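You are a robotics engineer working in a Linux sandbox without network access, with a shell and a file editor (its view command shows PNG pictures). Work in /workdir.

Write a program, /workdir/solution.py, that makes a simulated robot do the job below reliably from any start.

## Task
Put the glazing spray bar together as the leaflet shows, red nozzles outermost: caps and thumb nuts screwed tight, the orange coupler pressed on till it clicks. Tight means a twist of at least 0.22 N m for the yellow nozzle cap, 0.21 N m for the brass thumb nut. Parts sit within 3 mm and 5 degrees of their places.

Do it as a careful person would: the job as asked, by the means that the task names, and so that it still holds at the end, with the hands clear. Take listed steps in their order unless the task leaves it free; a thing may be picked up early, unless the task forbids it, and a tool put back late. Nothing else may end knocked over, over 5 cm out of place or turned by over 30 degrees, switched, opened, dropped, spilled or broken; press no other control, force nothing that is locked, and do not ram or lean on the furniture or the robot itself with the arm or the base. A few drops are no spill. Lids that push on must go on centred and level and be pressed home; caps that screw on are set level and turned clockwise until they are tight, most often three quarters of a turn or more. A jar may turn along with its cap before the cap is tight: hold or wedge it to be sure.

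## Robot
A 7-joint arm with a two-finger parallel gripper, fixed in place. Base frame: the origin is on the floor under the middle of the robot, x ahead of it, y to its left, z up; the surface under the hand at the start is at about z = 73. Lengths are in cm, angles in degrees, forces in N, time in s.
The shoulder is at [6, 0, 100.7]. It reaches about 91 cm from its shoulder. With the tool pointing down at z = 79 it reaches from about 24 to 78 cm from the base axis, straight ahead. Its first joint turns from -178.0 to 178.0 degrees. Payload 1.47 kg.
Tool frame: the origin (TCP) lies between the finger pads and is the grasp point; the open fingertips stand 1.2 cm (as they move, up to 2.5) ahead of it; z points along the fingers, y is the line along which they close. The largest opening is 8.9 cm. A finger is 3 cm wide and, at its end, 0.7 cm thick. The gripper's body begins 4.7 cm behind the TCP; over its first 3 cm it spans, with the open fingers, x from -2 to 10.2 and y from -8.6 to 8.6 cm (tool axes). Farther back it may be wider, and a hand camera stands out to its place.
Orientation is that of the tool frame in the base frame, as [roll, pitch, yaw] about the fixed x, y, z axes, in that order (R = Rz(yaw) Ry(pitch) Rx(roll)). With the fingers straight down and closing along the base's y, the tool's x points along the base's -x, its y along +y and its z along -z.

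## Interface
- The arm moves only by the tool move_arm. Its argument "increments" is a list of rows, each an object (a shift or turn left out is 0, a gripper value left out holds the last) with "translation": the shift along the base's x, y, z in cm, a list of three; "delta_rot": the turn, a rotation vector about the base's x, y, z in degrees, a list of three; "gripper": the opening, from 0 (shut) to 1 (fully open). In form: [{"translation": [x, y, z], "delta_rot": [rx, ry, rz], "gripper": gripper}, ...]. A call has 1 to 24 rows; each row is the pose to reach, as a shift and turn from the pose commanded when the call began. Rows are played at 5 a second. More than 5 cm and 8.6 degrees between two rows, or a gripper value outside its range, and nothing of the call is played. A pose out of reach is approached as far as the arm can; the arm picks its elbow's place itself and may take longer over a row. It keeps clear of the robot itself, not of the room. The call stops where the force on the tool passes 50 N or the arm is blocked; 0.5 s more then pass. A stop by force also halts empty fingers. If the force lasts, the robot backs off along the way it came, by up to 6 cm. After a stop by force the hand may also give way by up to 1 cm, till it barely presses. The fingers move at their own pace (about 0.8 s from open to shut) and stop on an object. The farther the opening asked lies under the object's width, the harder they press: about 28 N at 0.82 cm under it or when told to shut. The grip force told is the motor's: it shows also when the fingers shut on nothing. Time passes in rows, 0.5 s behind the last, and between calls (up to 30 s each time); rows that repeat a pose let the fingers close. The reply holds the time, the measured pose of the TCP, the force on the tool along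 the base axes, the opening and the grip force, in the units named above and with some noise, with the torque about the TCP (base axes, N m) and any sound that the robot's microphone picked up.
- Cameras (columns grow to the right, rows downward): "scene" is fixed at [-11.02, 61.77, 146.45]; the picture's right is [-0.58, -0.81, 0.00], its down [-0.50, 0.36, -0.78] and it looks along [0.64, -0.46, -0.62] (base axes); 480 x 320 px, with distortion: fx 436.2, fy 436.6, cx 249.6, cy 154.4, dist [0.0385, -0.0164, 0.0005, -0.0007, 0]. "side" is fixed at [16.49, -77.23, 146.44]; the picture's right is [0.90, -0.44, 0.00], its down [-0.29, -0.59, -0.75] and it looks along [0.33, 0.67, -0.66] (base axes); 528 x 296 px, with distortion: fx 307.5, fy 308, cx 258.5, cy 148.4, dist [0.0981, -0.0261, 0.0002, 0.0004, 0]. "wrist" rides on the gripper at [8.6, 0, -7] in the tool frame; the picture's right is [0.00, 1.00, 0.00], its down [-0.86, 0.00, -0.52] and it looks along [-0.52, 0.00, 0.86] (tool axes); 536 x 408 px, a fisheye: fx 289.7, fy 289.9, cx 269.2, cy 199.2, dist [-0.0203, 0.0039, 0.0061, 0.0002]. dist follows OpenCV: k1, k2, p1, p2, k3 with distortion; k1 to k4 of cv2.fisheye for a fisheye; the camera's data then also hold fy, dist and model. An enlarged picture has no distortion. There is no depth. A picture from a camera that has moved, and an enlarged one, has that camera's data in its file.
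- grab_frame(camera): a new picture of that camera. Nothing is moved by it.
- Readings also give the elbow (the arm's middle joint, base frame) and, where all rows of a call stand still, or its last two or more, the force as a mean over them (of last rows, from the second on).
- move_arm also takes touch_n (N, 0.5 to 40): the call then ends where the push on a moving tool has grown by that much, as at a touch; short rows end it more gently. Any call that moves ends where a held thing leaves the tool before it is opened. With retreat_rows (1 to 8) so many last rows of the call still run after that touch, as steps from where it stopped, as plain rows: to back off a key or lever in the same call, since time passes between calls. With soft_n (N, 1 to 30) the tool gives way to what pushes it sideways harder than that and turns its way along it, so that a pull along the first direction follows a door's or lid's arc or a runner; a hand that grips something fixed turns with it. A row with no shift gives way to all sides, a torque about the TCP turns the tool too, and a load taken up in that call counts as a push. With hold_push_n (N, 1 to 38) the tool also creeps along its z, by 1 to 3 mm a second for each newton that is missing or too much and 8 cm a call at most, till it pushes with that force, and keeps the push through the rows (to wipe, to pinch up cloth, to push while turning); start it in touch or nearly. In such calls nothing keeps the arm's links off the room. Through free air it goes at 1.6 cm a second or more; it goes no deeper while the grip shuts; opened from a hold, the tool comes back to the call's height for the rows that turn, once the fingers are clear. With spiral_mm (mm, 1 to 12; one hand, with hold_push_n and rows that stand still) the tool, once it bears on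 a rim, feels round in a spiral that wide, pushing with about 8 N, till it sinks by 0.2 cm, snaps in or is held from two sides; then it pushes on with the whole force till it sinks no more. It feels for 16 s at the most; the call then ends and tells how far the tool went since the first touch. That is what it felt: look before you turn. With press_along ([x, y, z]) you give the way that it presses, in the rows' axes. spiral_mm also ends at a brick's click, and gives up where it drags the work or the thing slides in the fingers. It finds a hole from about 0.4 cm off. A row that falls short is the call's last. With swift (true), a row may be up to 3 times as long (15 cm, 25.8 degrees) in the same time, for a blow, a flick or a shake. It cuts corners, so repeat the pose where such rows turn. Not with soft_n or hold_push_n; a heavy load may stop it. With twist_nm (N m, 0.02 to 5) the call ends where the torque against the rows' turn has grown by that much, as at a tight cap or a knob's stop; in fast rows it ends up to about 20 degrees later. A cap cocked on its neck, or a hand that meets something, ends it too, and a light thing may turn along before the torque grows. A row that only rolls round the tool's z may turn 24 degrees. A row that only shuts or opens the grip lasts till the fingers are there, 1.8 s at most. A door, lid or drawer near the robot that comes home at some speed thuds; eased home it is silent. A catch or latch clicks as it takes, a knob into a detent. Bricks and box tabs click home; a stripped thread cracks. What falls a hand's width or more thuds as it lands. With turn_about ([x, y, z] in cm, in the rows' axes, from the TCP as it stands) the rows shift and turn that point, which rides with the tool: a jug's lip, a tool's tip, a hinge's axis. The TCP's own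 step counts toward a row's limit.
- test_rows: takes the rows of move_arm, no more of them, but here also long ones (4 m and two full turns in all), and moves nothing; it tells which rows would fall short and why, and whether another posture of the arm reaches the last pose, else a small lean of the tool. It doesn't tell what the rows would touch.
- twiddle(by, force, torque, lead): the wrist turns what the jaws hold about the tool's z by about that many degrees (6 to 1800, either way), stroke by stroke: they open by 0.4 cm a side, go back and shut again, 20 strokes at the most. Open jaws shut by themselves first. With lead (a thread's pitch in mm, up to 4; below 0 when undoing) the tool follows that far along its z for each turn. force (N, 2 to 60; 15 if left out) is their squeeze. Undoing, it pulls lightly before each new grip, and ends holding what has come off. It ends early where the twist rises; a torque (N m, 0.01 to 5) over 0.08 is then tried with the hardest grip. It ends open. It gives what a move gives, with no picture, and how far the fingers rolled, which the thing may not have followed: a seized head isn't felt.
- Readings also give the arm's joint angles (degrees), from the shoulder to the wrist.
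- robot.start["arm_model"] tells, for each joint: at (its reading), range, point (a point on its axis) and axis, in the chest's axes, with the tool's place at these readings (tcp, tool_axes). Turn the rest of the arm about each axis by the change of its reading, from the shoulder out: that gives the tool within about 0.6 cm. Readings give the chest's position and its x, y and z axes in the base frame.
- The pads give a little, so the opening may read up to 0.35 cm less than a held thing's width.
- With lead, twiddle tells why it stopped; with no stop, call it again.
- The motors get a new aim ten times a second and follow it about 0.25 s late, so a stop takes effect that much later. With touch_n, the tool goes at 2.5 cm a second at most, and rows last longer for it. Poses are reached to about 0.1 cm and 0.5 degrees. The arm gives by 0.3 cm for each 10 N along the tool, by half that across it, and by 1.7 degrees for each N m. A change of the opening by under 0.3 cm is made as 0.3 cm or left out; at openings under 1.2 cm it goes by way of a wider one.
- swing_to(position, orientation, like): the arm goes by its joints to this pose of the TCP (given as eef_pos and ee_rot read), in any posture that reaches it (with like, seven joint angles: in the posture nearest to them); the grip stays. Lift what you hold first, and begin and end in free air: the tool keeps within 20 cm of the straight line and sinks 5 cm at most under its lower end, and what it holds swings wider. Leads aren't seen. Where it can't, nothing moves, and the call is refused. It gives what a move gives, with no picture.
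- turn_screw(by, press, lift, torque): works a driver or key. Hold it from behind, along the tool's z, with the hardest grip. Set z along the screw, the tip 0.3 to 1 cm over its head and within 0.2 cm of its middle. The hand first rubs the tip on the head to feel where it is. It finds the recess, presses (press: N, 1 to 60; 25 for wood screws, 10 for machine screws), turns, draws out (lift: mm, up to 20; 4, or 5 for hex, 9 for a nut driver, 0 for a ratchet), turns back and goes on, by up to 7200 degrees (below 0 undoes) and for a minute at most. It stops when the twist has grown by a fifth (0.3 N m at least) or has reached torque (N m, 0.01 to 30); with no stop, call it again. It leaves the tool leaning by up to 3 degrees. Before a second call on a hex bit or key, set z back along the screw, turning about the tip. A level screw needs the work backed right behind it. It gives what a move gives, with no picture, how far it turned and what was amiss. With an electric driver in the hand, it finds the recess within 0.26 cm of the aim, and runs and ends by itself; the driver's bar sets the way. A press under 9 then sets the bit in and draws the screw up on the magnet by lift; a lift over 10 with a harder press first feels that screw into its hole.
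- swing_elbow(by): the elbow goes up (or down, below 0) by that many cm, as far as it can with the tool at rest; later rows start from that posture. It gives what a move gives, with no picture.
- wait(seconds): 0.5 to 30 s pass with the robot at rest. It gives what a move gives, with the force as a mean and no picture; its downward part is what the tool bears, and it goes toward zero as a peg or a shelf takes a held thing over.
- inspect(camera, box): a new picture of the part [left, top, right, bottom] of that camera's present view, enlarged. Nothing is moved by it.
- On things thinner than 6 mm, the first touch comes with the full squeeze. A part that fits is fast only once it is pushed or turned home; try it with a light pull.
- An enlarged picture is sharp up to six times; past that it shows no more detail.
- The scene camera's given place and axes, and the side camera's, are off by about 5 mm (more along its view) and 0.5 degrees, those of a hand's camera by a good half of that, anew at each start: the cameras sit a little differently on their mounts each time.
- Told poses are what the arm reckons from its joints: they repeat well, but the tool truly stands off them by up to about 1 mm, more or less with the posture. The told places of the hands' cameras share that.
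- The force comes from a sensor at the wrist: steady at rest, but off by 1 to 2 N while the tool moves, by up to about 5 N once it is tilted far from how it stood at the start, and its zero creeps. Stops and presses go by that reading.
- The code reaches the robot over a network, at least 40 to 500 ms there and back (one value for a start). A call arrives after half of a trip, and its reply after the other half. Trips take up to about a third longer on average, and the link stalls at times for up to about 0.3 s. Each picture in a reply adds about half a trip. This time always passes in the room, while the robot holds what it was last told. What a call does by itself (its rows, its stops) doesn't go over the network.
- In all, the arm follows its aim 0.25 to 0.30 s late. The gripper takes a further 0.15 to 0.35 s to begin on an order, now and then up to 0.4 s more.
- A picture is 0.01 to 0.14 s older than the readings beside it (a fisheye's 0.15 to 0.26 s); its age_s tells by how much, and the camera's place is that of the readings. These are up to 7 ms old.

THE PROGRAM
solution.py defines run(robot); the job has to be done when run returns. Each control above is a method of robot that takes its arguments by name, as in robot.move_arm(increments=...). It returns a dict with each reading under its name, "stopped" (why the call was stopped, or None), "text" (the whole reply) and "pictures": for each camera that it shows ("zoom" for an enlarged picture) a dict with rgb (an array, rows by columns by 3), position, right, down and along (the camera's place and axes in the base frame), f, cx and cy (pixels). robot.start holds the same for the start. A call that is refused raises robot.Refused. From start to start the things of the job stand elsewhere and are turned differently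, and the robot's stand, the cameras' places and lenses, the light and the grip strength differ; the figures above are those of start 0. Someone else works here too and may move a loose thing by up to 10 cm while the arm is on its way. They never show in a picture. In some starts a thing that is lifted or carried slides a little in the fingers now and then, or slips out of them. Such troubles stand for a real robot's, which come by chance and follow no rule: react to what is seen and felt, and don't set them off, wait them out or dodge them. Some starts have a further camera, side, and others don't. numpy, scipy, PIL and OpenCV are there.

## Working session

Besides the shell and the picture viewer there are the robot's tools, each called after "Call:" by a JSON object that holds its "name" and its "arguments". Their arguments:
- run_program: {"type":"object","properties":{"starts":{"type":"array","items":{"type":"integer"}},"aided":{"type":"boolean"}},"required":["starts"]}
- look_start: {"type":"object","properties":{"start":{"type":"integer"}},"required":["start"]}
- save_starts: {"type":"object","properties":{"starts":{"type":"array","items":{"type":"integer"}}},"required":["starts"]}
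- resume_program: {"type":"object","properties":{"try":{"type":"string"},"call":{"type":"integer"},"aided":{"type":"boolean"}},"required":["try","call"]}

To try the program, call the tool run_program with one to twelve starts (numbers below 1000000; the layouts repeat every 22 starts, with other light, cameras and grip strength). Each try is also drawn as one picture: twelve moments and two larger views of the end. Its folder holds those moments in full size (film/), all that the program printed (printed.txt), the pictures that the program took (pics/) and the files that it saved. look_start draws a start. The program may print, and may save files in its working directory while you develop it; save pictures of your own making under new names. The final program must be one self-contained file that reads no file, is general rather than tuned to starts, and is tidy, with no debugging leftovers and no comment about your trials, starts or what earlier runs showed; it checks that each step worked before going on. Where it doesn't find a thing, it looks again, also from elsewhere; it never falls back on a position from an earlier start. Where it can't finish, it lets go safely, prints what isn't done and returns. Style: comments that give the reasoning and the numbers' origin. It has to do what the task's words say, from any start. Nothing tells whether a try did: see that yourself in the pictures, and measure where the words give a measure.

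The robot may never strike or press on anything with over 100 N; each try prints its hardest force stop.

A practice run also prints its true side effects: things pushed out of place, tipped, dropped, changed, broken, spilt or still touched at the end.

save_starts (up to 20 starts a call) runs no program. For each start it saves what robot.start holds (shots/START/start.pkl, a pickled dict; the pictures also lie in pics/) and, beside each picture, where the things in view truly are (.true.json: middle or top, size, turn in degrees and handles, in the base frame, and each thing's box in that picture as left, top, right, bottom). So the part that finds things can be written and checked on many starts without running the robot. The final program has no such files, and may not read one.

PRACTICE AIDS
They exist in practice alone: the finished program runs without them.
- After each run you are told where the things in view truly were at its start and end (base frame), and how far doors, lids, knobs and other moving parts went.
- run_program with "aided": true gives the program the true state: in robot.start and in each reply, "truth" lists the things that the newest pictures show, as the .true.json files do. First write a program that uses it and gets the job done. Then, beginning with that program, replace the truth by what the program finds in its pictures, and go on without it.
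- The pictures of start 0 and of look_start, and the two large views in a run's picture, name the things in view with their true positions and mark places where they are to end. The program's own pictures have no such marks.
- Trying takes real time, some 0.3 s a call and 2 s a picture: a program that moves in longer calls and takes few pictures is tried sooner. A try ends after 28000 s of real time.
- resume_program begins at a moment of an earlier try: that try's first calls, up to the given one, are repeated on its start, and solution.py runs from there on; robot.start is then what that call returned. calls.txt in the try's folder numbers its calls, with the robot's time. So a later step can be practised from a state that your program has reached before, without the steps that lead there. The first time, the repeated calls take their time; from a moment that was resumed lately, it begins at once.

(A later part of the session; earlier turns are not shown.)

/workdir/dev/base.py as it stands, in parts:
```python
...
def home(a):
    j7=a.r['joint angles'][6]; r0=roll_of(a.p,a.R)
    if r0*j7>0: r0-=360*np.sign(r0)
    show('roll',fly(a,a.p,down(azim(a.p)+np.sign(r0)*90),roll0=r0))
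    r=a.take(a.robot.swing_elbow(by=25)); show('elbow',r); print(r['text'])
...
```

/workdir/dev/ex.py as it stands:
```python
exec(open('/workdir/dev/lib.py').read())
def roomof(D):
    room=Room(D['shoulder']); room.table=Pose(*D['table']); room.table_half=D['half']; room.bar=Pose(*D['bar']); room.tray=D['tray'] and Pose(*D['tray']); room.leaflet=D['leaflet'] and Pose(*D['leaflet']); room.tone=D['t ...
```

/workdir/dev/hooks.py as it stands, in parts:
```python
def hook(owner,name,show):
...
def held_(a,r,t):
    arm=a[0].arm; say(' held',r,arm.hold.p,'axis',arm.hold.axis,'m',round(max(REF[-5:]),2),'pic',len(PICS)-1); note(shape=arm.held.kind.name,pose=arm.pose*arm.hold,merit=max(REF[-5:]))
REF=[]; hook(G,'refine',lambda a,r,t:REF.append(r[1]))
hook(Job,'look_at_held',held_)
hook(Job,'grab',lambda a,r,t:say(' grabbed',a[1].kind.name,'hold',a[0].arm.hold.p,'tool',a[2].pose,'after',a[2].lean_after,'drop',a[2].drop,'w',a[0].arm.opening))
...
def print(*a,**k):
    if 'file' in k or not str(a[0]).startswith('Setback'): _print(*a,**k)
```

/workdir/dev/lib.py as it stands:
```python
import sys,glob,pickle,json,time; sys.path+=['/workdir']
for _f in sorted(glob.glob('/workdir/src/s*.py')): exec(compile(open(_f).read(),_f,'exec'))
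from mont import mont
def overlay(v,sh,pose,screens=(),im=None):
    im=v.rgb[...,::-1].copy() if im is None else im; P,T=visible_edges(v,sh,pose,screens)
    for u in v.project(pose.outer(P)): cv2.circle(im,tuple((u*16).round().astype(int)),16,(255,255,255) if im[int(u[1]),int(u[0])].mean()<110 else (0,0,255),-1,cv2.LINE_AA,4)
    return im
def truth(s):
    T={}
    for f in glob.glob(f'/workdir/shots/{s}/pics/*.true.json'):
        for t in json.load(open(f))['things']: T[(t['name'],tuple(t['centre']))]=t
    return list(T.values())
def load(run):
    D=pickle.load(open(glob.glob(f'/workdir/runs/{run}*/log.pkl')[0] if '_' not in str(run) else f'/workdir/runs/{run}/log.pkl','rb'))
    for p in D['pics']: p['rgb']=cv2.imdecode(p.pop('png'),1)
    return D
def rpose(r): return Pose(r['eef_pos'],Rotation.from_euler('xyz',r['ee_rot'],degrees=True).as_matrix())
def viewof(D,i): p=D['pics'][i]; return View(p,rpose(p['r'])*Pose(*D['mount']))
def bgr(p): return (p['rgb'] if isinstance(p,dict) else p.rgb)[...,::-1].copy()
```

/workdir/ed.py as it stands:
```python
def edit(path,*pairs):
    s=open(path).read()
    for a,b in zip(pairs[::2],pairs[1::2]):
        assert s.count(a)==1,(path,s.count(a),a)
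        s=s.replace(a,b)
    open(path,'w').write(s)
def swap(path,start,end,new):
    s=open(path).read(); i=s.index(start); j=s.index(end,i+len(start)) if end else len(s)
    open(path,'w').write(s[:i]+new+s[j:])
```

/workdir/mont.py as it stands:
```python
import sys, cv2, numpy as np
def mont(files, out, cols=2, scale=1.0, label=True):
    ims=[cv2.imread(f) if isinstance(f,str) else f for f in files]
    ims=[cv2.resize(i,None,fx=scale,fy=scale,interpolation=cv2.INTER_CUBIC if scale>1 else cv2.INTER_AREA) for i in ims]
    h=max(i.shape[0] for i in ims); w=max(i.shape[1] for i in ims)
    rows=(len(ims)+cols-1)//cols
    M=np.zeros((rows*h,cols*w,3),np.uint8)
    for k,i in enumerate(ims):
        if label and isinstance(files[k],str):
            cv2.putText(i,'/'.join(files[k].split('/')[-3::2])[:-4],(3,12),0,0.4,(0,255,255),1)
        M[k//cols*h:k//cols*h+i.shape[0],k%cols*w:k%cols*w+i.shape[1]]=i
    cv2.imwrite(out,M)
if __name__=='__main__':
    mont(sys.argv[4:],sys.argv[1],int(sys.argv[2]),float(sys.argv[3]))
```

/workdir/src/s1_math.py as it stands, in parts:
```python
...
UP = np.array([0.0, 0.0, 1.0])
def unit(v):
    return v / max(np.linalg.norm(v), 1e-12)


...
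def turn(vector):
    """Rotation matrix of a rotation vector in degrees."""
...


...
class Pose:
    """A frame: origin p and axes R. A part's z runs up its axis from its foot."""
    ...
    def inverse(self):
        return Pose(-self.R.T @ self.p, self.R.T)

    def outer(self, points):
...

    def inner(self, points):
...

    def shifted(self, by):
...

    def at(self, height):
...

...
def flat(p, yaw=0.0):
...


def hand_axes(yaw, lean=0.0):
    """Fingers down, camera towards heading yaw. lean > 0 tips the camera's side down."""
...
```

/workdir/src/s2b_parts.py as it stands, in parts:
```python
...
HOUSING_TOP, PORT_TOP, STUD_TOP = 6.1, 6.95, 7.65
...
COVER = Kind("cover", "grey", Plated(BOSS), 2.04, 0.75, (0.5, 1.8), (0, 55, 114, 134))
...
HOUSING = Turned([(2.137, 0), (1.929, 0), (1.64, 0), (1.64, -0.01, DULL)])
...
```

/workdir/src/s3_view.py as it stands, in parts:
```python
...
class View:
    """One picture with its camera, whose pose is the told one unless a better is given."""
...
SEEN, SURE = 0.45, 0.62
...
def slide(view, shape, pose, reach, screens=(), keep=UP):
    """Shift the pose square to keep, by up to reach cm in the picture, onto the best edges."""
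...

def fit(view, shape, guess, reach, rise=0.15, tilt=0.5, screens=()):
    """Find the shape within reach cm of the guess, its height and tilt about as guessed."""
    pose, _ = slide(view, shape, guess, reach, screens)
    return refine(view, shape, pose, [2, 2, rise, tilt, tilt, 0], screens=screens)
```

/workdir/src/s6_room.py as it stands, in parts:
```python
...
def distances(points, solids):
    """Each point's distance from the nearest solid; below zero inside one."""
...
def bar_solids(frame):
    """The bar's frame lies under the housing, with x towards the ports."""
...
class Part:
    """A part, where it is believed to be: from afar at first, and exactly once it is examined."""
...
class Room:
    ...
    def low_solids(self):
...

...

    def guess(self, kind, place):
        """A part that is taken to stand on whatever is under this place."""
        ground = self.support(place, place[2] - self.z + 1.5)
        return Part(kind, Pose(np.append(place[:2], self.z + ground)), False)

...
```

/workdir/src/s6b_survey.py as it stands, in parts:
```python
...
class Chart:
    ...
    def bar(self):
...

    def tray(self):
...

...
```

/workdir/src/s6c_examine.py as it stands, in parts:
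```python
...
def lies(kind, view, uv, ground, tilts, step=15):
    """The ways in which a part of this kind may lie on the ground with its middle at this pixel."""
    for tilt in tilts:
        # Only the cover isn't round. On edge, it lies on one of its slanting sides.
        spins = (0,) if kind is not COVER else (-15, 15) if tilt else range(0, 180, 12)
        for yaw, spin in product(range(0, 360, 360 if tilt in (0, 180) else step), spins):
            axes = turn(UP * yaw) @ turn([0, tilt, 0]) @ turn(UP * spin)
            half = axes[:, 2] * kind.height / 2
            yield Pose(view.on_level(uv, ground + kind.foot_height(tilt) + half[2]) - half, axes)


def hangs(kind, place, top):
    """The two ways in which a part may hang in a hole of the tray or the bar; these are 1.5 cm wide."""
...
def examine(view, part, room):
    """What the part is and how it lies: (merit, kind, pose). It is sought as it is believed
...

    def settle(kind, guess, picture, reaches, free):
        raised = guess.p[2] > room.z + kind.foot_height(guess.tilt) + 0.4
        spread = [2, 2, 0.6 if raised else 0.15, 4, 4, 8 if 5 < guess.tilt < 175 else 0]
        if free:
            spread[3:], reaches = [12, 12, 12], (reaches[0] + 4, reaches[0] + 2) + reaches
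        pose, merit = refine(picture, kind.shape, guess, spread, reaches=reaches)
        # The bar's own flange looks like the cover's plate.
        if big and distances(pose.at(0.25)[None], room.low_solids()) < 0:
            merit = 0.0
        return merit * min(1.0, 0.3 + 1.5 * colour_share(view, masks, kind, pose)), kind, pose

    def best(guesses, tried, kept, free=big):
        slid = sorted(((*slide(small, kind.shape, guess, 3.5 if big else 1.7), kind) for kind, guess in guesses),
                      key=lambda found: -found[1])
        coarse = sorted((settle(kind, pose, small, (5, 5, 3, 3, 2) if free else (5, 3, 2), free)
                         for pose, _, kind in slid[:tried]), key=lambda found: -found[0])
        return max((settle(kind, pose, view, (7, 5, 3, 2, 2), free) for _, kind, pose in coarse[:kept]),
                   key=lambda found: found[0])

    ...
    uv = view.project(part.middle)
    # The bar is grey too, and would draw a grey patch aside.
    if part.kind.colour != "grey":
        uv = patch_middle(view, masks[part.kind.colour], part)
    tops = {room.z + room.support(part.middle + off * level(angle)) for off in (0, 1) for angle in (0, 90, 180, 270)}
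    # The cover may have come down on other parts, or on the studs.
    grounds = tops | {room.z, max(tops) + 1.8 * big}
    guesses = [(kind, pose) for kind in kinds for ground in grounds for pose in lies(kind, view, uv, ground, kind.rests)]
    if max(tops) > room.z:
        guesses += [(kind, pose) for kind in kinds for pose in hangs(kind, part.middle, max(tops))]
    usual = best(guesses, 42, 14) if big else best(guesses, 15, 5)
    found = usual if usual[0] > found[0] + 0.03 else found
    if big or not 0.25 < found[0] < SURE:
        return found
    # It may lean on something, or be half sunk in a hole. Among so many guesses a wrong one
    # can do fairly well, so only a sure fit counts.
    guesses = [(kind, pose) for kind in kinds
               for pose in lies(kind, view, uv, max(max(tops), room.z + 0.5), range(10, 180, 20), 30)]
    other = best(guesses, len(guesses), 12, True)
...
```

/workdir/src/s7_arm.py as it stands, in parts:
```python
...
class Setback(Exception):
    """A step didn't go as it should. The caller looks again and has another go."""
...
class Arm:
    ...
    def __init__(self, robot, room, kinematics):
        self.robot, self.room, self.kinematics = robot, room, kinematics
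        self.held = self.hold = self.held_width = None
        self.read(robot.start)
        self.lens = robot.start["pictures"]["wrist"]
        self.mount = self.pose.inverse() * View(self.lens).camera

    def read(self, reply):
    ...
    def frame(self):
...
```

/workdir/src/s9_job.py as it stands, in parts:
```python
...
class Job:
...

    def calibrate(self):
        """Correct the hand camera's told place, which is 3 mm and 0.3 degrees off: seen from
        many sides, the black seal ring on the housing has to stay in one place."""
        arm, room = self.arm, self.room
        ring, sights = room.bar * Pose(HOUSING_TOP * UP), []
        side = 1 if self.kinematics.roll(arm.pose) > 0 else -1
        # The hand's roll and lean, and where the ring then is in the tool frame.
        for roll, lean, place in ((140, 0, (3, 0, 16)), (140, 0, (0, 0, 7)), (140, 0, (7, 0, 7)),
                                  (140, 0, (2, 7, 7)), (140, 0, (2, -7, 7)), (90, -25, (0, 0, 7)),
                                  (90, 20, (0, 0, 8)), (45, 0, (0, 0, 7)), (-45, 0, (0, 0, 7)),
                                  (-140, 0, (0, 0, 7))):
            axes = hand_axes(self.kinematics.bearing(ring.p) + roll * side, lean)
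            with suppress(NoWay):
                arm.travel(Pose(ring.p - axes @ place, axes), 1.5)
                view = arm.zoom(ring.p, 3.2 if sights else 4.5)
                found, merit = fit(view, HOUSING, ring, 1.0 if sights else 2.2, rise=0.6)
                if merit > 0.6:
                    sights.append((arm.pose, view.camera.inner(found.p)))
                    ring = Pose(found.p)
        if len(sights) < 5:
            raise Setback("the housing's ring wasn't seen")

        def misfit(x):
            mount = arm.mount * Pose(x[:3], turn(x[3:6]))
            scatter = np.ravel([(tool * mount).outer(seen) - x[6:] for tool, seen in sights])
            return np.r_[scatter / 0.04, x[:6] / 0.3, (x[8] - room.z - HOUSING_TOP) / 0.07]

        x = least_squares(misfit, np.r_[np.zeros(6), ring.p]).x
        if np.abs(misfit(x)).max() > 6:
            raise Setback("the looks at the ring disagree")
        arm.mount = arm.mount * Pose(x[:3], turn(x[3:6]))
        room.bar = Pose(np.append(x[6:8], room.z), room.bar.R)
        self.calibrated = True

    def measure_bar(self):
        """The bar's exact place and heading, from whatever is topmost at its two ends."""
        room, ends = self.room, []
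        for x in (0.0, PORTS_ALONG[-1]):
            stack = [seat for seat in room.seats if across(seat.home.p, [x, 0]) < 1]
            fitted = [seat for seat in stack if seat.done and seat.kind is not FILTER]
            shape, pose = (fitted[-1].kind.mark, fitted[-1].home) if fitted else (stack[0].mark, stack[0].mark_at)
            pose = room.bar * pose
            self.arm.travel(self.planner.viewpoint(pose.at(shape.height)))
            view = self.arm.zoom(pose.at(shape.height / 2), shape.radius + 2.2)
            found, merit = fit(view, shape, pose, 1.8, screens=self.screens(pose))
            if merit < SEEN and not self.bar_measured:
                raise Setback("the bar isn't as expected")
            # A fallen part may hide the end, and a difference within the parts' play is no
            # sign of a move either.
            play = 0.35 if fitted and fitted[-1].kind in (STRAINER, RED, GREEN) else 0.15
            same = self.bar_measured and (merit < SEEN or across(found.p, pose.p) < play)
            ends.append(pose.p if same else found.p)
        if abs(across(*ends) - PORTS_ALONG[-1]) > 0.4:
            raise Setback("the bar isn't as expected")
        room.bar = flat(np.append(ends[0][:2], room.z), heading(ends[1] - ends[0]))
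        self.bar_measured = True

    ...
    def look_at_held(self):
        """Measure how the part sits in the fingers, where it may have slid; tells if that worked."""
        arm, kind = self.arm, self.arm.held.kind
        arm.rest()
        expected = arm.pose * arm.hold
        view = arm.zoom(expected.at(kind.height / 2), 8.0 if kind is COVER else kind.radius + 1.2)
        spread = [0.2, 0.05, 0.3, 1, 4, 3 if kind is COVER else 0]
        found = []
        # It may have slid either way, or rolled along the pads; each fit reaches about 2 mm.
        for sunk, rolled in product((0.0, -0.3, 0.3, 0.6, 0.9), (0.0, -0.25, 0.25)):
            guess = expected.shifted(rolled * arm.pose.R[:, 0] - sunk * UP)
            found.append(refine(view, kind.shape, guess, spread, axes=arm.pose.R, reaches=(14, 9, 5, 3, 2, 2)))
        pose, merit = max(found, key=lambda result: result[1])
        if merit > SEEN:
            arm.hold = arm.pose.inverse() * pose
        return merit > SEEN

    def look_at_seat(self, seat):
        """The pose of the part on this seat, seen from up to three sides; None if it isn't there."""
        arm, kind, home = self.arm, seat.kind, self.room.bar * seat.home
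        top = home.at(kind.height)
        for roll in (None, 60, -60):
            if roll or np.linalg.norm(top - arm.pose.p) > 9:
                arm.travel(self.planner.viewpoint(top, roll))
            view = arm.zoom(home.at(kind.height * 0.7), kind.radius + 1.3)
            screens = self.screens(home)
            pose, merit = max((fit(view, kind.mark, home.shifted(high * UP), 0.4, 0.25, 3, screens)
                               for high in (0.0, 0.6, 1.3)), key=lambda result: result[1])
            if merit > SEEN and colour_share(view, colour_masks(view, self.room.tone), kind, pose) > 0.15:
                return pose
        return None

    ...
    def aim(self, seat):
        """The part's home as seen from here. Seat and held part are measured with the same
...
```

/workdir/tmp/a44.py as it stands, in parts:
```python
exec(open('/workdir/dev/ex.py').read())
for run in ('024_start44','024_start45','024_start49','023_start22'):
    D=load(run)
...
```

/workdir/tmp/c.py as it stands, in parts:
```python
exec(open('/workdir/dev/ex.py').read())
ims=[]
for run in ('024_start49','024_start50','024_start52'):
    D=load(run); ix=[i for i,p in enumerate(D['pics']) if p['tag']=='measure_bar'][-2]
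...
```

View /workdir/tmp/m.png

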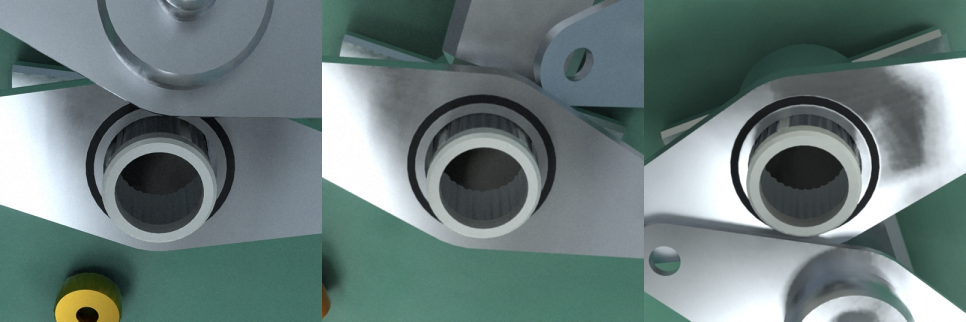

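```bash
cd /workdir && for s in 49 52; do echo == $s; grep 'examine cover' runs/024_start$s/log.txt | tail -22 | cut -c1-150; done
```

```text
== 49
 examine cover [54.08 -18.44 79.14 t0.0 y0] -> cover [53.71 -15.87 83.78 t115.9 y-149] m 0.561 pic 149 6.3s
 examine cover [43.88 -18.43 79.14 t0.0 y0] -> cover [45.42 -14.59 75.75 t102.9 y21] m 0.507 pic 150 6.6s
 examine cover [50.68 -21.84 73.04 t0.0 y0] -> cover [53.44 -18.99 75.72 t107.5 y63] m 0.47 pic 151 4.6s
 examine cover [47.28 -21.83 73.04 t0.0 y0] -> cover [46.32 -16.19 77.73 t116.1 y65] m 0.4 pic 152 4.7s
 examine cover [54.08 -21.84 73.04 t0.0 y0] -> cover [54.41 -18.06 75.75 t109.7 y144] m 0.493 pic 153 5.2s
 examine cover [43.88 -21.83 73.04 t0.0 y0] -> cover [43.69 -19.89 77.22 t60.5 y72] m 0.372 pic 154 5.1s
 examine cover [50.69 -15.04 77.54 t0.0 y0] -> cover [52.16 -12.57 79.86 t55.3 y149] m 0.482 pic 155 5.4s
 examine cover [47.29 -15.03 77.54 t0.0 y0] -> cover [46.64 -12.96 75.71 t104.5 y-114] m 0.49 pic 156 5.5s
 examine cover [54.09 -15.04 73.04 t0.0 y0] -> cover [50.66 -14.94 78.15 t117.0 y106] m 0.426 pic 157 5.0s
 examine cover [43.89 -15.03 73.04 t0.0 y0] -> cover [47.02 -13.84 77.78 t104.0 y59] m 0.376 pic 158 4.7s
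 examine cover [50.68 -18.44 79.14 t0.0 y0] -> cover [49.62 -18.56 79.25 t11.6 y89] m 0.53 pic 211 6.0s
 examine cover [47.28 -18.43 79.14 t0.0 y0] -> cover [49.22 -18.94 81.16 t137.8 y-79] m 0.486 pic 212 5.4s
 examine cover [54.08 -18.44 79.14 t0.0 y0] -> cover [54.13 -18.00 84.79 t116.3 y147] m 0.566 pic 213 6.4s
 examine cover [43.88 -18.43 79.14 t0.0 y0] -> cover [47.84 -17.72 83.47 t105.3 y141] m 0.457 pic 214 6.4s
 examine cover [50.68 -21.84 73.04 t0.0 y0] -> cover [53.88 -18.88 75.71 t107.5 y151] m 0.409 pic 215 4.8s
 examine cover [47.28 -21.83 73.04 t0.0 y0] -> cover [46.48 -16.26 77.44 t113.9 y71] m 0.371 pic 216 4.8s
 examine cover [54.08 -21.84 73.04 t0.0 y0] -> cover [53.96 -18.15 75.70 t110.0 y140] m 0.466 pic 217 4.8s
 examine cover [43.88 -21.83 73.04 t0.0 y0] -> cover [42.78 -18.96 75.28 t60.6 y72] m 0.377 pic 218 4.7s
 examine cover [50.69 -15.04 77.54 t0.0 y0] -> cover [51.86 -15.35 81.93 t110.4 y-139] m 0.535 pic 219 5.4s
 examine cover [47.29 -15.03 77.54 t0.0 y0] -> cover [49.46 -18.37 79.09 t3.9 y90] m 0.533 pic 220 5.4s
 examine cover [54.09 -15.04 73.04 t0.0 y0] -> cover [50.93 -10.74 75.68 t115.0 y-149] m 0.486 pic 221 4.6s
 examine cover [43.89 -15.03 73.04 t0.0 y0] -> cover [42.99 -20.22 77.64 t114.7 y-153] m 0.394 pic 222 4.8s
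== 52
 examine cover [64.75 5.63 79.16 t0.0 y0] -> cover [63.64 8.62 75.75 t108.4 y-174] m 0.492 pic 314 5.8s
 examine cover [64.40 2.25 79.16 t0.0 y0] -> cover [60.53 7.48 75.76 t117.3 y105] m 0.555 pic 315 5.6s
 examine cover [65.10 9.02 79.16 t0.0 y0] -> cover [62.87 9.20 79.66 t8.4 y119] m 0.468 pic 316 7.0s
 examine cover [64.05 -1.13 79.16 t0.0 y0] -> cover [59.71 3.51 81.82 t136.5 y78] m 0.446 pic 317 7.1s
 examine cover [68.13 5.28 73.06 t0.0 y0] -> cover [63.07 8.16 76.94 t119.6 y105] m 0.433 pic 318 5.3s
 examine cover [67.78 1.90 73.06 t0.0 y0] -> cover [64.18 1.23 75.73 t114.8 y131] m 0.532 pic 319 5.0s
 examine cover [68.48 8.67 73.06 t0.0 y0] -> cover [65.17 7.23 75.72 t115.2 y146] m 0.411 pic 320 5.1s
 examine cover [67.43 -1.48 73.06 t0.0 y0] -> cover [64.72 -0.62 78.34 t117.1 y-161] m 0.338 pic 321 5.1s
 examine cover [61.37 5.98 77.56 t0.0 y0] -> cover [64.79 3.64 79.92 t151.4 y-3] m 0.489 pic 322 5.8s
 examine cover [61.02 2.60 77.56 t0.0 y0] -> cover [58.23 3.23 82.28 t92.9 y-172] m 0.757 pic 323 5.4s
 examine cover [64.94 3.80 79.20 t0.3 y174] -> cover [60.04 7.87 75.69 t121.4 y160] m 0.613 pic 325 5.7s
 examine cover [64.94 3.80 79.20 t0.3 y174] -> cover [64.53 4.11 78.96 t3.7 y174] m 0.493 pic 326 4.6s
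 examine cover [64.94 3.80 79.20 t0.3 y174] -> cover [63.08 9.65 75.79 t120.4 y66] m 0.54 pic 327 5.2s
 examine cover [64.75 5.63 79.16 t0.0 y0] -> cover [64.64 4.17 78.96 t3.7 y-5] m 0.453 pic 377 5.7s
 examine cover [64.40 2.25 79.16 t0.0 y0] -> cover [60.60 7.45 75.78 t116.8 y106] m 0.558 pic 378 5.7s
 examine cover [65.10 9.02 79.16 t0.0 y0] -> cover [62.86 9.18 79.67 t8.8 y119] m 0.47 pic 379 6.8s
 examine cover [64.05 -1.13 79.16 t0.0 y0] -> cover [58.76 4.37 81.63 t122.7 y157] m 0.444 pic 380 5.4s
 examine cover [68.13 5.28 73.06 t0.0 y0] -> cover [63.15 8.14 77.09 t119.5 y104] m 0.418 pic 381 4.8s
 examine cover [67.78 1.90 73.06 t0.0 y0] -> cover [64.16 1.17 75.72 t114.6 y130] m 0.517 pic 382 4.9s
 examine cover [68.48 8.67 73.06 t0.0 y0] -> cover [65.09 6.88 75.69 t114.4 y146] m 0.357 pic 383 5.0s
 examine cover [67.43 -1.48 73.06 t0.0 y0] -> cover [66.07 1.67 77.48 t112.1 y-144] m 0.325 pic 384 5.0s
 examine cover [61.37 5.98 77.56 t0.0 y0] -> cover [58.29 2.51 75.73 t104.5 y-137] m 0.648 pic 385 5.7s
```

```bash
cd /workdir && cat > tmp/st.py <<'E'
import glob,re,numpy as np,collections,sys
for f in sorted(sum((glob.glob(f'runs/{r}_*/log.txt') for r in sys.argv[1:]),[])):
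    T=open(f).read(); o=[f.split('/')[1]]
    for name,pat in (('cal',r'fit calibrate .* m ([\d.]+) pic (\d+)'),('bar',r'fit measure_bar .* m ([\d.]+) pic (\d+)'),('aim',r'fit aim .* m ([\d.]+) pic (\d+)'),('held',r' held .* m ([\d.]+) pic (\d+)'),('seat',r'fit look_at_seat .* m ([\d.]+) pic (\d+)'),('exam',r' examine .* m ([\d.]+) pic (\d+)')):
        B=collections.defaultdict(float)
        for m,p in re.findall(pat,T): B[p]=max(B[p],float(m))
        v=np.array(list(B.values()) or [0]); o.append(f'{name} {np.sort(v)[:2].round(2)} {np.median(v):.2f}'.replace('0.','.'))
    print(*o)
E
python3 tmp/st.py 018 023 022
```

```text
018_start10 cal [.74 .77] .81 bar [.77 .85] .81 aim [0] .00 held [.59 .61] .74 seat [0] .00 exam [.76 .8 ] .84
018_start11 cal [.66 .66] .71 bar [.79 .8 ] .80 aim [0] .00 held [.62 .63] .76 seat [0] .00 exam [.52 .76] .85
018_start2 cal [.68 .7 ] .76 bar [.78 .8 ] .81 aim [0] .00 held [.58 .58] .75 seat [0] .00 exam [.04 .76] .83
018_start4 cal [.72 .74] .79 bar [.81 .85] .83 aim [0] .00 held [.56 .56] .76 seat [0] .00 exam [.7  .75] .84
018_start7 cal [.67 .68] .71 bar [.79 .79] .79 aim [0] .00 held [.64 .65] .76 seat [0] .00 exam [.79 .8 ] .84
018_start9 cal [.68 .7 ] .73 bar [.66 .76] .79 aim [0] .00 held [.38 .38] .77 seat [0] .00 exam [.75 .78] .84
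022_start0 cal [.74 .74] .79 bar [.21 .21] .85 aim [0] .00 held [.27 .28] .36 seat [0] .00 exam [.02 .02] .69
022_start1 cal [.65 .67] .73 bar [.65 .75] .83 aim [0] .00 held [.22 .23] .32 seat [0] .00 exam [.15 .16] .80
022_start10 cal [.74 .76] .81 bar [.66 .68] .85 aim [0] .00 held [.28 .29] .37 seat [0] .00 exam [.07 .08] .72
022_start5 cal [.69 .71] .74 bar [.15 .19] .83 aim [0] .00 held [.24 .25] .33 seat [0] .00 exam [.02 .06] .61
022_start6 cal [.69 .7 ] .74 bar [.2  .22] .82 aim [0] .00 held [.33 .34] .41 seat [0] .00 exam [.06 .09] .71
022_start8 cal [.7 .7] .77 bar [.36 .51] .78 aim [0] .00 held [.34 .34] .41 seat [0] .00 exam [.55 .55] .80
023_start22 cal [.72 .73] .78 bar [.66 .68] .76 aim [0] .00 held [.27 .27] .34 seat [0] .00 exam [.34 .35] .43
023_start24 cal [.66 .67] .70 bar [.68 .79] .80 aim [0] .00 held [.24 .27] .33 seat [0] .00 exam [.02 .02] .85
023_start25 cal [.7  .71] .77 bar [.63 .67] .77 aim [0] .00 held [.31 .32] .41 seat [0] .00 exam [.72 .73] .83
023_start26 cal [.68 .69] .75 bar [.8  .84] .82 aim [0] .00 held [.25 .26] .30 seat [0] .00 exam [.71 .75] .85
023_start28 cal [.71 .71] .75 bar [.76 .81] .84 aim [0] .00 held [.24 .25] .34 seat [0] .00 exam [.73 .74] .84
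023_start29 cal [.68 .69] .73 bar [.64 .75] .78 aim [0] .00 held [.22 .24] .32 seat [0] .00 exam [.48 .49] .81
023_start31 cal [.68 .68] .73 bar [.62 .63] .74 aim [0] .00 held [.18 .28] .33 seat [0] .00 exam [.55 .76] .83
023_start33 cal [.7 .7] .77 bar [.79 .84] .81 aim [0] .00 held [.22 .22] .31 seat [0] .00 exam [.6  .74] .84
```

```bash
cd /workdir && cp -r src src_bak7 && cat > tmp/p.py <<'E'
from ed import *
swap('src/s9_job.py','    def calibrate(self):','    def measure_bar(self):','''    def calibrate(self):
        """Correct the hand camera's told place: seen from many sides, the black seal ring on the
        housing has to stay in one place, at its known height. Each look betters the next one's aim."""
        arm, room = self.arm, self.room
        ring, sights = room.bar * Pose(HOUSING_TOP * UP), []
        side = 1 if self.kinematics.roll(arm.pose) > 0 else -1

        def mount(x):
            return arm.told_mount * Pose(x[:3], turn(x[3:6]))

        def misfit(x):
            """Over what each may be off by: a look by 0.4 mm, the felt height by 0.7 mm, and the
            told camera by 3 mm across its view, by more along it, and by 0.3 degrees."""
            scatter = np.ravel([(tool * mount(x)).outer(seen) - x[6:] for tool, seen in sights])
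            return np.r_[scatter / 0.04, (x[8] - room.z - HOUSING_TOP) / 0.07,
                         x[:6] / [0.3, 0.3, 0.7, 0.3, 0.3, 0.3]]

        best = np.r_[np.zeros(6), ring.p]
        # The hand's roll and lean, and where the ring then is in the tool frame.
        for roll, lean, place in ((140, 0, (3, 0, 16)), (140, 0, (0, 0, 7)), (140, 0, (7, 0, 7)),
                                  (140, 0, (2, 7, 7)), (140, 0, (2, -7, 7)), (90, -25, (0, 0, 7)),
                                  (90, 20, (0, 0, 8)), (45, 0, (0, 0, 7)), (-45, 0, (0, 0, 7)),
                                  (-140, 0, (0, 0, 7))):
            axes = hand_axes(self.kinematics.bearing(ring.p) + roll * side, lean)
            with suppress(NoWay):
                arm.travel(Pose(ring.p - axes @ place, axes), 1.5)
                view = arm.zoom(ring.p, 3.2 if sights else 5.0)
                # A wrong range makes the ring the wrong size; a fit mends 4 mm of that.
                guesses = [ring.shifted(off * view.camera.axis) for off in np.linspace(-2.5, 2.5, 11)]
                found, merit = best_of(fit(view, HOUSING, guess, 1.2 if sights else 2.7, rise=0.6)
                                       for guess in guesses)
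                if merit > (SEEN + SURE) / 2:
                    sights.append((arm.pose, view.camera.inner(found.p)))
                    best = least_squares(misfit, best).x
                    arm.mount, ring = mount(best), Pose(best[6:])
        if len(sights) < 5 or np.abs(misfit(best)).max() > 6:
            arm.mount = arm.told_mount
            raise Setback("the housing's ring wasn't seen well enough")
        room.bar = Pose(np.append(best[6:8], room.z), room.bar.R)
        self.calibrated = True

''')
edit('src/s7_arm.py',"self.mount = self.pose.inverse() * View(self.lens).camera","self.mount = self.told_mount = self.pose.inverse() * View(self.lens).camera")
edit('src/s3_view.py','def fit(view,','''def best_of(fits):
    return max(fits, key=lambda found: found[1])


def fit(view,''')
edit('src/s9_job.py',"pose, merit = max(found, key=lambda result: result[1])","pose, merit = best_of(found)",
'''            pose, merit = max((fit(view, kind.mark, home.shifted(high * UP), 0.4, 0.25, 3, screens)
                               for high in (0.0, 0.6, 1.3)), key=lambda result: result[1])''',
'''            pose, merit = best_of(fit(view, kind.mark, home.shifted(high * UP), 0.4, 0.25, 3, screens)
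                                  for high in (0.0, 0.6, 1.3))''')
edit('dev/hooks.py',"round(max(REF[-5:]),2)","round(max(REF[-15:]),2)","merit=max(REF[-5:])","merit=max(REF[-15:])",
"hook(Job,'look_at_held',held_)","hook(Job,'look_at_held',held_); hook(Job,'aim',lambda a,r,t:0); hook(Job,'look_at_seat',lambda a,r,t:0)")
E
python3 tmp/p.py; cat > tmp/cal.py <<'E'
exec(open('/workdir/dev/ex.py').read())
# replay calibrate() on stored pictures, with an extra error on the told mount
def replay(run,err):
    D=load(run); ix=[i for i,p in enumerate(D['pics']) if p['tag']=='calibrate'][:10]
    P=D['pics'][ix[0]]; told=rpose(P['r']).inverse()*View(P).camera*Pose(err)
    class A:
        mount=told_mount=told; pose=rpose(P['r']); n=-1
        def travel(s,*a): s.n+=1; s.pose=rpose(D['pics'][ix[s.n]]['r'])
        def zoom(s,*a): return View(D['pics'][ix[s.n]],s.pose*s.mount)
    class K:
        def roll(s,p): return 1
        def bearing(s,p): return 0
    j=Job.__new__(Job); j.arm=A(); j.room=roomof(D); j.kinematics=K(); j.room.bar=flat(np.append(P['guess'][0][:2],j.room.z))
    t=time.time()
    try: j.calibrate(); print(run,err,'mount',j.arm.mount.p.round(2),'was',D['mount'][0].round(2),'off',told.inner(j.arm.mount.p).round(2),'bar',j.room.bar.p.round(2),round(time.time()-t,1))
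    except Setback as e: print(run,err,e)
for run in ('024_start44','024_start45','024_start50'):
    for err in ([0,0,0],[0.7,-0.7,1.0],[-0.7,0.7,-1.5]): replay(run,err)
E
python3 tmp/cal.py
```

```text
024_start44 [0, 0, 0] mount [ 8.03  0.17 -6.05] was [ 8.71  0.01 -6.91] off [0.22 0.08 1.09] bar [ 57.75 -14.81  73.06] 4.6
024_start44 [0.7, -0.7, 1.0] mount [ 8.04  0.19 -6.03] was [ 8.71  0.01 -6.91] off [-0.46  0.77  0.1 ] bar [ 57.76 -14.8   73.06] 4.3
024_start44 [-0.7, 0.7, -1.5] mount [ 8.01  0.15 -6.08] was [ 8.71  0.01 -6.91] off [ 0.9  -0.58  2.57] bar [ 57.75 -14.81  73.06] 4.4
024_start45 [0, 0, 0] mount [ 8.91 -0.03 -7.43] was [ 8.91 -0.03 -7.4 ] off [ 0.02 -0.06 -0.63] bar [41.19 12.49 73.05] 5.3
024_start45 [0.7, -0.7, 1.0] mount [ 8.92 -0.01 -7.41] was [ 8.91 -0.03 -7.4 ] off [-0.67  0.63 -1.62] bar [41.19 12.49 73.05] 5.3
024_start45 [-0.7, 0.7, -1.5] mount [ 8.9  -0.05 -7.45] was [ 8.91 -0.03 -7.4 ] off [ 0.7  -0.73  0.86] bar [41.19 12.49 73.05] 5.1
024_start50 [0, 0, 0] mount [ 8.41 -0.11 -6.84] was [ 8.4  -0.11 -6.85] off [-0.16  0.19  0.15] bar [ 54.17 -16.26  73.25] 5.2
024_start50 [0.7, -0.7, 1.0] mount [ 8.43 -0.1  -6.82] was [ 8.4  -0.11 -6.85] off [-0.84  0.86 -0.83] bar [ 54.17 -16.26  73.25] 5.3
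024_start50 [-0.7, 0.7, -1.5] mount [ 8.39 -0.13 -6.87] was [ 8.4  -0.11 -6.85] off [ 0.52 -0.48  1.64] bar [ 54.17 -16.26  73.25] 4.8
```

```bash
cd /workdir && grep -h -H '^mount' runs/01[6-9]*/log.txt runs/02*/log.txt | sed 's/runs.//; s/.log.txt:mount//' | awk '{print $1,$NF}' | sed 's/start//' | tr '\n' ';'; python3 - <<'E'
exec(open('/workdir/dev/lib.py').read())
for s in range(12):
    T=truth(s); print(s,[(t['name'][:6],t['centre'][2]) for t in T if 'cover' in t['name'] or 'bar' in t['name']][:2],end='; ')
E
```

```text
016_1 73.05;016_2 73.121;016_3 73.05;017_10 72.99;017_11 73.07;017_2 73.131;017_4 72.992;017_5 73.02;017_6 73.041;017_7 73.01;017_8 73.101;017_9 73.25;018_10 72.99;018_11 73.08;018_2 73.131;018_4 73.022;018_7 73.002;018_9 73.26;019_0 72.99;019_1 73.07;019_3 73.04;019_5 73.03;019_6 73.041;019_8 73.081;020_3 73.03;021_0 72.97;021_1 73.051;021_3 73.051;021_5 73.01;021_6 73.051;021_8 73.111;022_0 72.98;022_1 73.041;022_10 72.99;022_5 73.02;022_6 73.03;022_8 73.111;023_22 73.01;023_24 73.04;023_25 73.03;023_26 73.071;023_28 73.12;023_29 73.05;023_31 73.03;023_33 73.091;024_45 73.051;024_49 73.041;024_50 73.25;024_52 73.06;0 [('steel ', 76.8), ('filter', 74.7)]; 1 [('steel ', 76.8), ('filter', 74.7)]; 2 [('steel ', 76.8), ('filter', 74.7)]; 3 [('steel ', 76.8), ('filter', 74.7)]; 4 [('steel ', 76.8), ('filter', 74.7)]; 5 [('steel ', 76.8), ('filter', 74.7)]; 6 [('steel ', 76.8), ('filter', 74.7)]; 7 [('steel ', 76.8), ('filter', 74.7)]; 8 [('steel ', 76.8), ('filter', 74.7)]; 9 [('steel ', 76.8), ('filter', 74.7)]; 10 [('steel ', 76.8), ('filter', 74.7)]; 11 [('steel ', 76.8), ('filter', 74.7)]; 
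```

```bash
cd /workdir && for r in 024_start50 018_start9 023_start28 022_start8 022_start0; do echo $r; grep -m1 -B2 -A1 "{'touch_n': 2}" runs/$r/log.txt | cut -c1-130; done; for r in 024_start50 018_start9 022_start0; do grep 'fit calibrate' runs/$r/log.txt | head -3;  grep -m3 'sink short' runs/$r/log.txt; done
```

```text
024_start50
   #26 move_arm  [55.65, -26.68, 80.01] w 1.99 gf 0.1 F [-0.2, 0.2, 0.4] Tz 0.0
   #27 move_arm {'touch_n': 3} [55.61, -26.67, 77.0] w 1.99 gf 0.1 F [-0.3, 0.4, 0.0] Tz 0.01
   #28 move_arm {'touch_n': 2} [55.62, -26.7, 75.73] w 1.99 gf 0.0 F [-0.3, -0.1, 0.5] Tz 0.01 STOP stopped in row 9: the force on
   #30 move_arm  [55.57, -26.68, 81.76] w 1.99 gf 0.2 F [0.2, -0.1, -0.7] Tz 0.01
018_start9
   #27 move_arm  [57.57, 28.5, 80.0] w 2.0 gf 0.1 F [0.2, 0.0, 0.1] Tz 0.01
   #28 move_arm {'touch_n': 3} [57.52, 28.46, 76.98] w 2.0 gf 0.1 F [-0.1, 0.0, -0.2] Tz 0.01
   #29 move_arm {'touch_n': 2} [57.57, 28.48, 75.75] w 2.0 gf 0.0 F [0.0, 0.0, 0.2] Tz 0.01 STOP stopped in row 8: the force on th
   #31 move_arm  [57.53, 28.41, 81.75] w 2.0 gf 0.1 F [0.0, -0.1, -0.1] Tz 0.0
023_start28
   #27 move_arm  [55.6, -26.78, 80.03] w 2.01 gf 0.0 F [0.1, -0.2, 0.0] Tz 0.01
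   #28 move_arm {'touch_n': 3} [55.62, -26.88, 77.04] w 2.01 gf 0.0 F [0.0, -0.3, -0.2] Tz 0.01
   #29 move_arm {'touch_n': 2} [55.61, -26.87, 75.61] w 2.01 gf 0.0 F [0.1, -0.3, 0.3] Tz 0.01 STOP stopped in row 9: the force on
   #31 move_arm  [55.6, -26.88, 81.66] w 2.01 gf 0.1 F [0.3, -0.1, -0.1] Tz 0.0
022_start8
   #26 move_arm  [47.05, 24.3, 79.99] w 1.95 gf 0.1 F [0.3, 0.1, 0.0] Tz -0.01
   #27 move_arm {'touch_n': 3} [46.96, 24.37, 76.97] w 1.95 gf 0.0 F [0.1, 0.0, 0.2] Tz 0.0
   #28 move_arm {'touch_n': 2} [47.06, 24.39, 75.6] w 1.95 gf 0.1 F [0.2, -0.2, 0.5] Tz -0.01 STOP stopped in row 10: the force on
   #30 move_arm  [47.02, 24.44, 81.64] w 1.95 gf 0.1 F [0.1, -0.2, 0.1] Tz -0.01
022_start0
   #26 move_arm  [57.5, -33.34, 79.95] w 1.96 gf 0.1 F [0.2, -0.3, -0.1] Tz 0.01
   #27 move_arm {'touch_n': 3} [57.47, -33.29, 76.98] w 1.96 gf 0.0 F [0.1, -0.3, 0.2] Tz 0.01
   #28 move_arm {'touch_n': 2} [57.48, -33.31, 75.47] w 1.96 gf 0.0 F [0.1, -0.1, 0.5] Tz 0.01 STOP stopped in row 10: the force o
   #30 move_arm  [57.49, -33.31, 81.49] w 1.96 gf 0.1 F [-0.1, -0.2, -0.4] Tz 0.0
 fit calibrate housing d [0.02, 0.24, 0.13] tilt 0.1 m 0.846 pic 8
 fit calibrate housing d [-0.01, 0.0, -0.03] tilt 0.2 m 0.714 pic 9
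 fit calibrate housing d [-0.01, -0.02, -0.02] tilt 0.1 m 0.79 pic 10
 sink short -0.07 side [0.07, -0.01] F [-2.0, 1.1, 6.2]
 fit calibrate housing d [0.65, 0.15, 0.47] tilt 0.1 m 0.848 pic 8
 fit calibrate housing d [-0.03, -0.05, -0.01] tilt 0.3 m 0.698 pic 9
 fit calibrate housing d [0.04, 0.05, -0.01] tilt 0.0 m 0.777 pic 10
 sink short 0.081 side [0.07, 0.01] F [-0.1, -1.5, 2.7]
 sink short 0.057 side [0.03, 0.03] F [-0.3, -0.2, 0.3]
 sink short 0.038 side [-0.01, -0.01] F [-0.3, -0.2, 0.1]
 fit calibrate housing d [-0.13, 0.11, 0.15] tilt 0.0 m 0.893 pic 8
 fit calibrate housing d [-0.01, -0.03, -0.01] tilt 0.1 m 0.738 pic 9
 fit calibrate housing d [0.0, 0.03, 0.05] tilt 0.1 m 0.818 pic 10
 sink short 0.03 side [0.04, 0.01] F [0.3, 0.7, 0.1]
 sink short 0.053 side [-0.01, -0.0] F [0.5, 0.7, 0.0]
 sink short 0.036 side [0.05, 0.02] F [0.5, 0.8, 0.1]
```

```bash
cd /workdir && cat > tmp/p.py <<'E'
from ed import *
edit('src/s6c_examine.py','''        spins = (0,) if kind is not COVER else (-15, 15) if tilt else range(0, 180, 12)''','''        spins = (0,) if kind is not COVER else (-15, 15) if tilt > 30 else range(0, 180, 12)''',
'''        # The bar's own flange looks like the cover's plate.
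        if big and distances(pose.at(0.25)[None], room.low_solids()) < 0:
            merit = 0.0
''','''        if big and room.sunk_in(Part(kind, pose)):
            merit = 0.0
''',
'''    if max(tops) > room.z:
        guesses += [(kind, pose) for kind in kinds for pose in hangs(kind, part.middle, max(tops))]
''','''    if max(tops) > room.z and big:
        guesses += [(COVER, pose) for pose in lies(COVER, view, uv, room.z + HOUSING_TOP - 0.8, (18,), 60)]
    elif max(tops) > room.z:
        guesses += [(kind, pose) for kind in kinds for pose in hangs(kind, part.middle, max(tops))]
''')
edit('src/s6_room.py','''    def guess(self, kind, place):''','''    def sunk_in(self, part):
        """Whether this part would lie within the bar or the tray. The tray's place is known less
        well than the bar's, and there is a gap of 1 cm under the bar's body."""
        skin = part.skin[::3]
        return (distances(part.pose.at(0.25)[None], self.low_solids())[0] < 0
                or (distances(skin[skin[:, 2] > self.z + 1.3], bar_solids(self.bar)) < -0.5).any())

    def guess(self, kind, place):''')
E
python3 tmp/p.py; cat > tmp/c.py <<'E'
exec(open('/workdir/dev/ex.py').read())
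ims=[];C={}
for a in sys.argv[1:]:
    run,i=a.split(':'); run=run.replace('/','_start'); D=C.get(run) or C.setdefault(run,load(run)); i=int(i); v=viewof(D,i); p=D['pics'][i]; room=roomof(D)
    t=time.time(); m,k,q=examine(v,Part(COVER,Pose(*p['guess']),False),room)
    print(a,room.bar.inner(p['guess'][0]).round(1),'->',room.bar.inner(q.p).round(1),round(q.tilt),round(m,2),'was',round(p['merit'],2),round(time.time()-t,1))
    im=overlay(v,k.shape,q); cv2.putText(im,a,(5,25),0,0.8,(0,255,255),2); ims.append(im)
mont(ims,'tmp/m.png',4,0.6)
E
python3 tmp/c.py 024/49:155 024/49:156 024/49:211 024/49:219 024/52:322 024/52:323 024/52:385 024/52:378
```

```text
024/49:155 [ 3.4 -1.7  4.5] -> [ 6.4 -2.8  7.3] 111 0.45 was 0.48 6.2
024/49:156 [3.4 1.7 4.5] -> [ 4.2 -0.1  5.5] 21 0.84 was 0.49 5.9
024/49:211 [ 0.  -1.7  6.1] -> [-0.1 -0.6  6.2] 12 0.53 was 0.53 5.6
024/49:219 [ 3.4 -1.7  4.5] -> [ 3.1 -2.9  8.9] 110 0.54 was 0.54 5.9
024/52:322 [ 3.4 -1.7  4.5] -> [ 2.  -5.   7.2] 4 0.44 was 0.49 5.8
024/52:323 [3.4 1.7 4.5] -> [6.2 1.4 9.2] 93 0.76 was 0.76 5.7
024/52:385 [ 3.4 -1.7  4.5] -> [ 2.  -4.   9.1] 135 0.47 was 0.65 5.4
024/52:378 [-0.   1.7  6.1] -> [-0.1 -2.6 10.1] 117 0.46 was 0.56 5.4
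```

View /workdir/tmp/m.png

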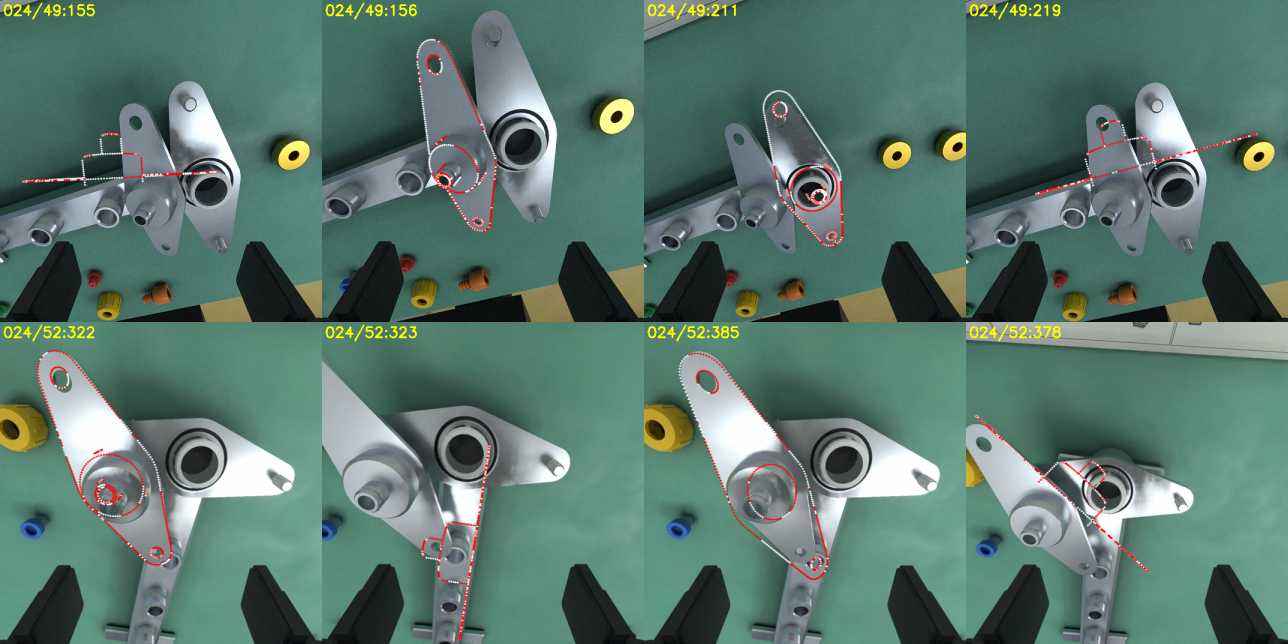

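```bash
cd /workdir && cat > tmp/p.py <<'E'
from ed import *
edit('src/s6c_examine.py','''        if big and room.sunk_in(Part(kind, pose)):
''','''        if big and (edge_on(pose) or room.sunk_in(Part(kind, pose))):
''','''    def settle(kind,''','''    def edge_on(pose):
        """Seen so, the cover's plate is one straight line, and would fit any straight edge."""
        return big and abs(pose.axis @ unit(pose.p - view.camera.p)) < 0.3

    def settle(kind,''',
'''        slid = sorted(((*slide(small, kind.shape, guess, 3.5 if big else 1.7), kind) for kind, guess in guesses),
                      key=lambda found: -found[1])
''','''        slid = [(*slide(small, kind.shape, guess, 3.5 if big else 1.7), kind) for kind, guess in guesses]
        slid.sort(key=lambda found: edge_on(found[0]) - found[1])
''')
E
python3 tmp/p.py; python3 tmp/c.py 024/49:155 024/49:156 024/49:211 024/49:219 024/49:220 024/52:322 024/52:323 024/52:385 024/52:378 024/52:316 024/52:317 024/52:325; grep 'examine cover' runs/024_start50/log.txt | tail -5 | cut -c1-150
```

```text
024/49:155 [ 3.4 -1.7  4.5] -> [ 7.5 -2.6  9.1] 110 0.43 was 0.48 5.3
024/49:156 [3.4 1.7 4.5] -> [ 4.2 -0.1  5.5] 21 0.84 was 0.49 5.3
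024/49:211 [ 0.  -1.7  6.1] -> [-0.1 -0.6  6.2] 12 0.53 was 0.53 5.3
024/49:219 [ 3.4 -1.7  4.5] -> [4.4 0.1 7.3] 143 0.46 was 0.54 5.3
024/49:220 [3.4 1.7 4.5] -> [ 4.2 -0.   5.5] 21 0.84 was 0.53 5.6
024/52:322 [ 3.4 -1.7  4.5] -> [ 2.2 -4.7  7.5] 5 0.74 was 0.49 6.2
024/52:323 [3.4 1.7 4.5] -> [-0.4  0.1  6.1] 1 0.32 was 0.76 6.7
024/52:385 [ 3.4 -1.7  4.5] -> [ 2.  -4.   9.1] 135 0.47 was 0.65 5.2
024/52:378 [-0.   1.7  6.1] -> [-0.9 -0.   6.6] 7 0.42 was 0.56 5.2
024/52:316 [-0.  -5.1  6.1] -> [ 2.3 -4.8  7. ] 7 0.53 was 0.47 6.5
024/52:317 [0.  5.1 6.1] -> [-1.9  1.2 10.3] 120 0.34 was 0.45 6.3
024/52:325 [-0.4  0.1  6.1] -> [-3.4 -0.4 10.6] 99 0.41 was 0.61 5.1
 examine cover [58.95 -13.40 73.25 t0.0 y108] -> cover [58.41 -13.70 74.85 t14.8 y107] m 0.504 pic 288 5.1s
 examine cover [58.95 -13.40 73.25 t0.0 y108] -> cover [58.61 -13.53 75.95 t150.5 y-88] m 0.484 pic 289 4.9s
 examine cover [58.95 -13.40 73.25 t0.0 y108] -> cover [55.22 -13.20 75.88 t124.9 y133] m 0.583 pic 303 4.6s
 examine cover [58.95 -13.40 73.25 t0.0 y108] -> cover [57.96 -13.46 75.82 t138.7 y107] m 0.471 pic 304 4.6s
 examine cover [58.95 -13.40 73.25 t0.0 y108] -> cover [58.57 -13.54 75.97 t150.3 y-88] m 0.508 pic 305 5.3s
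```

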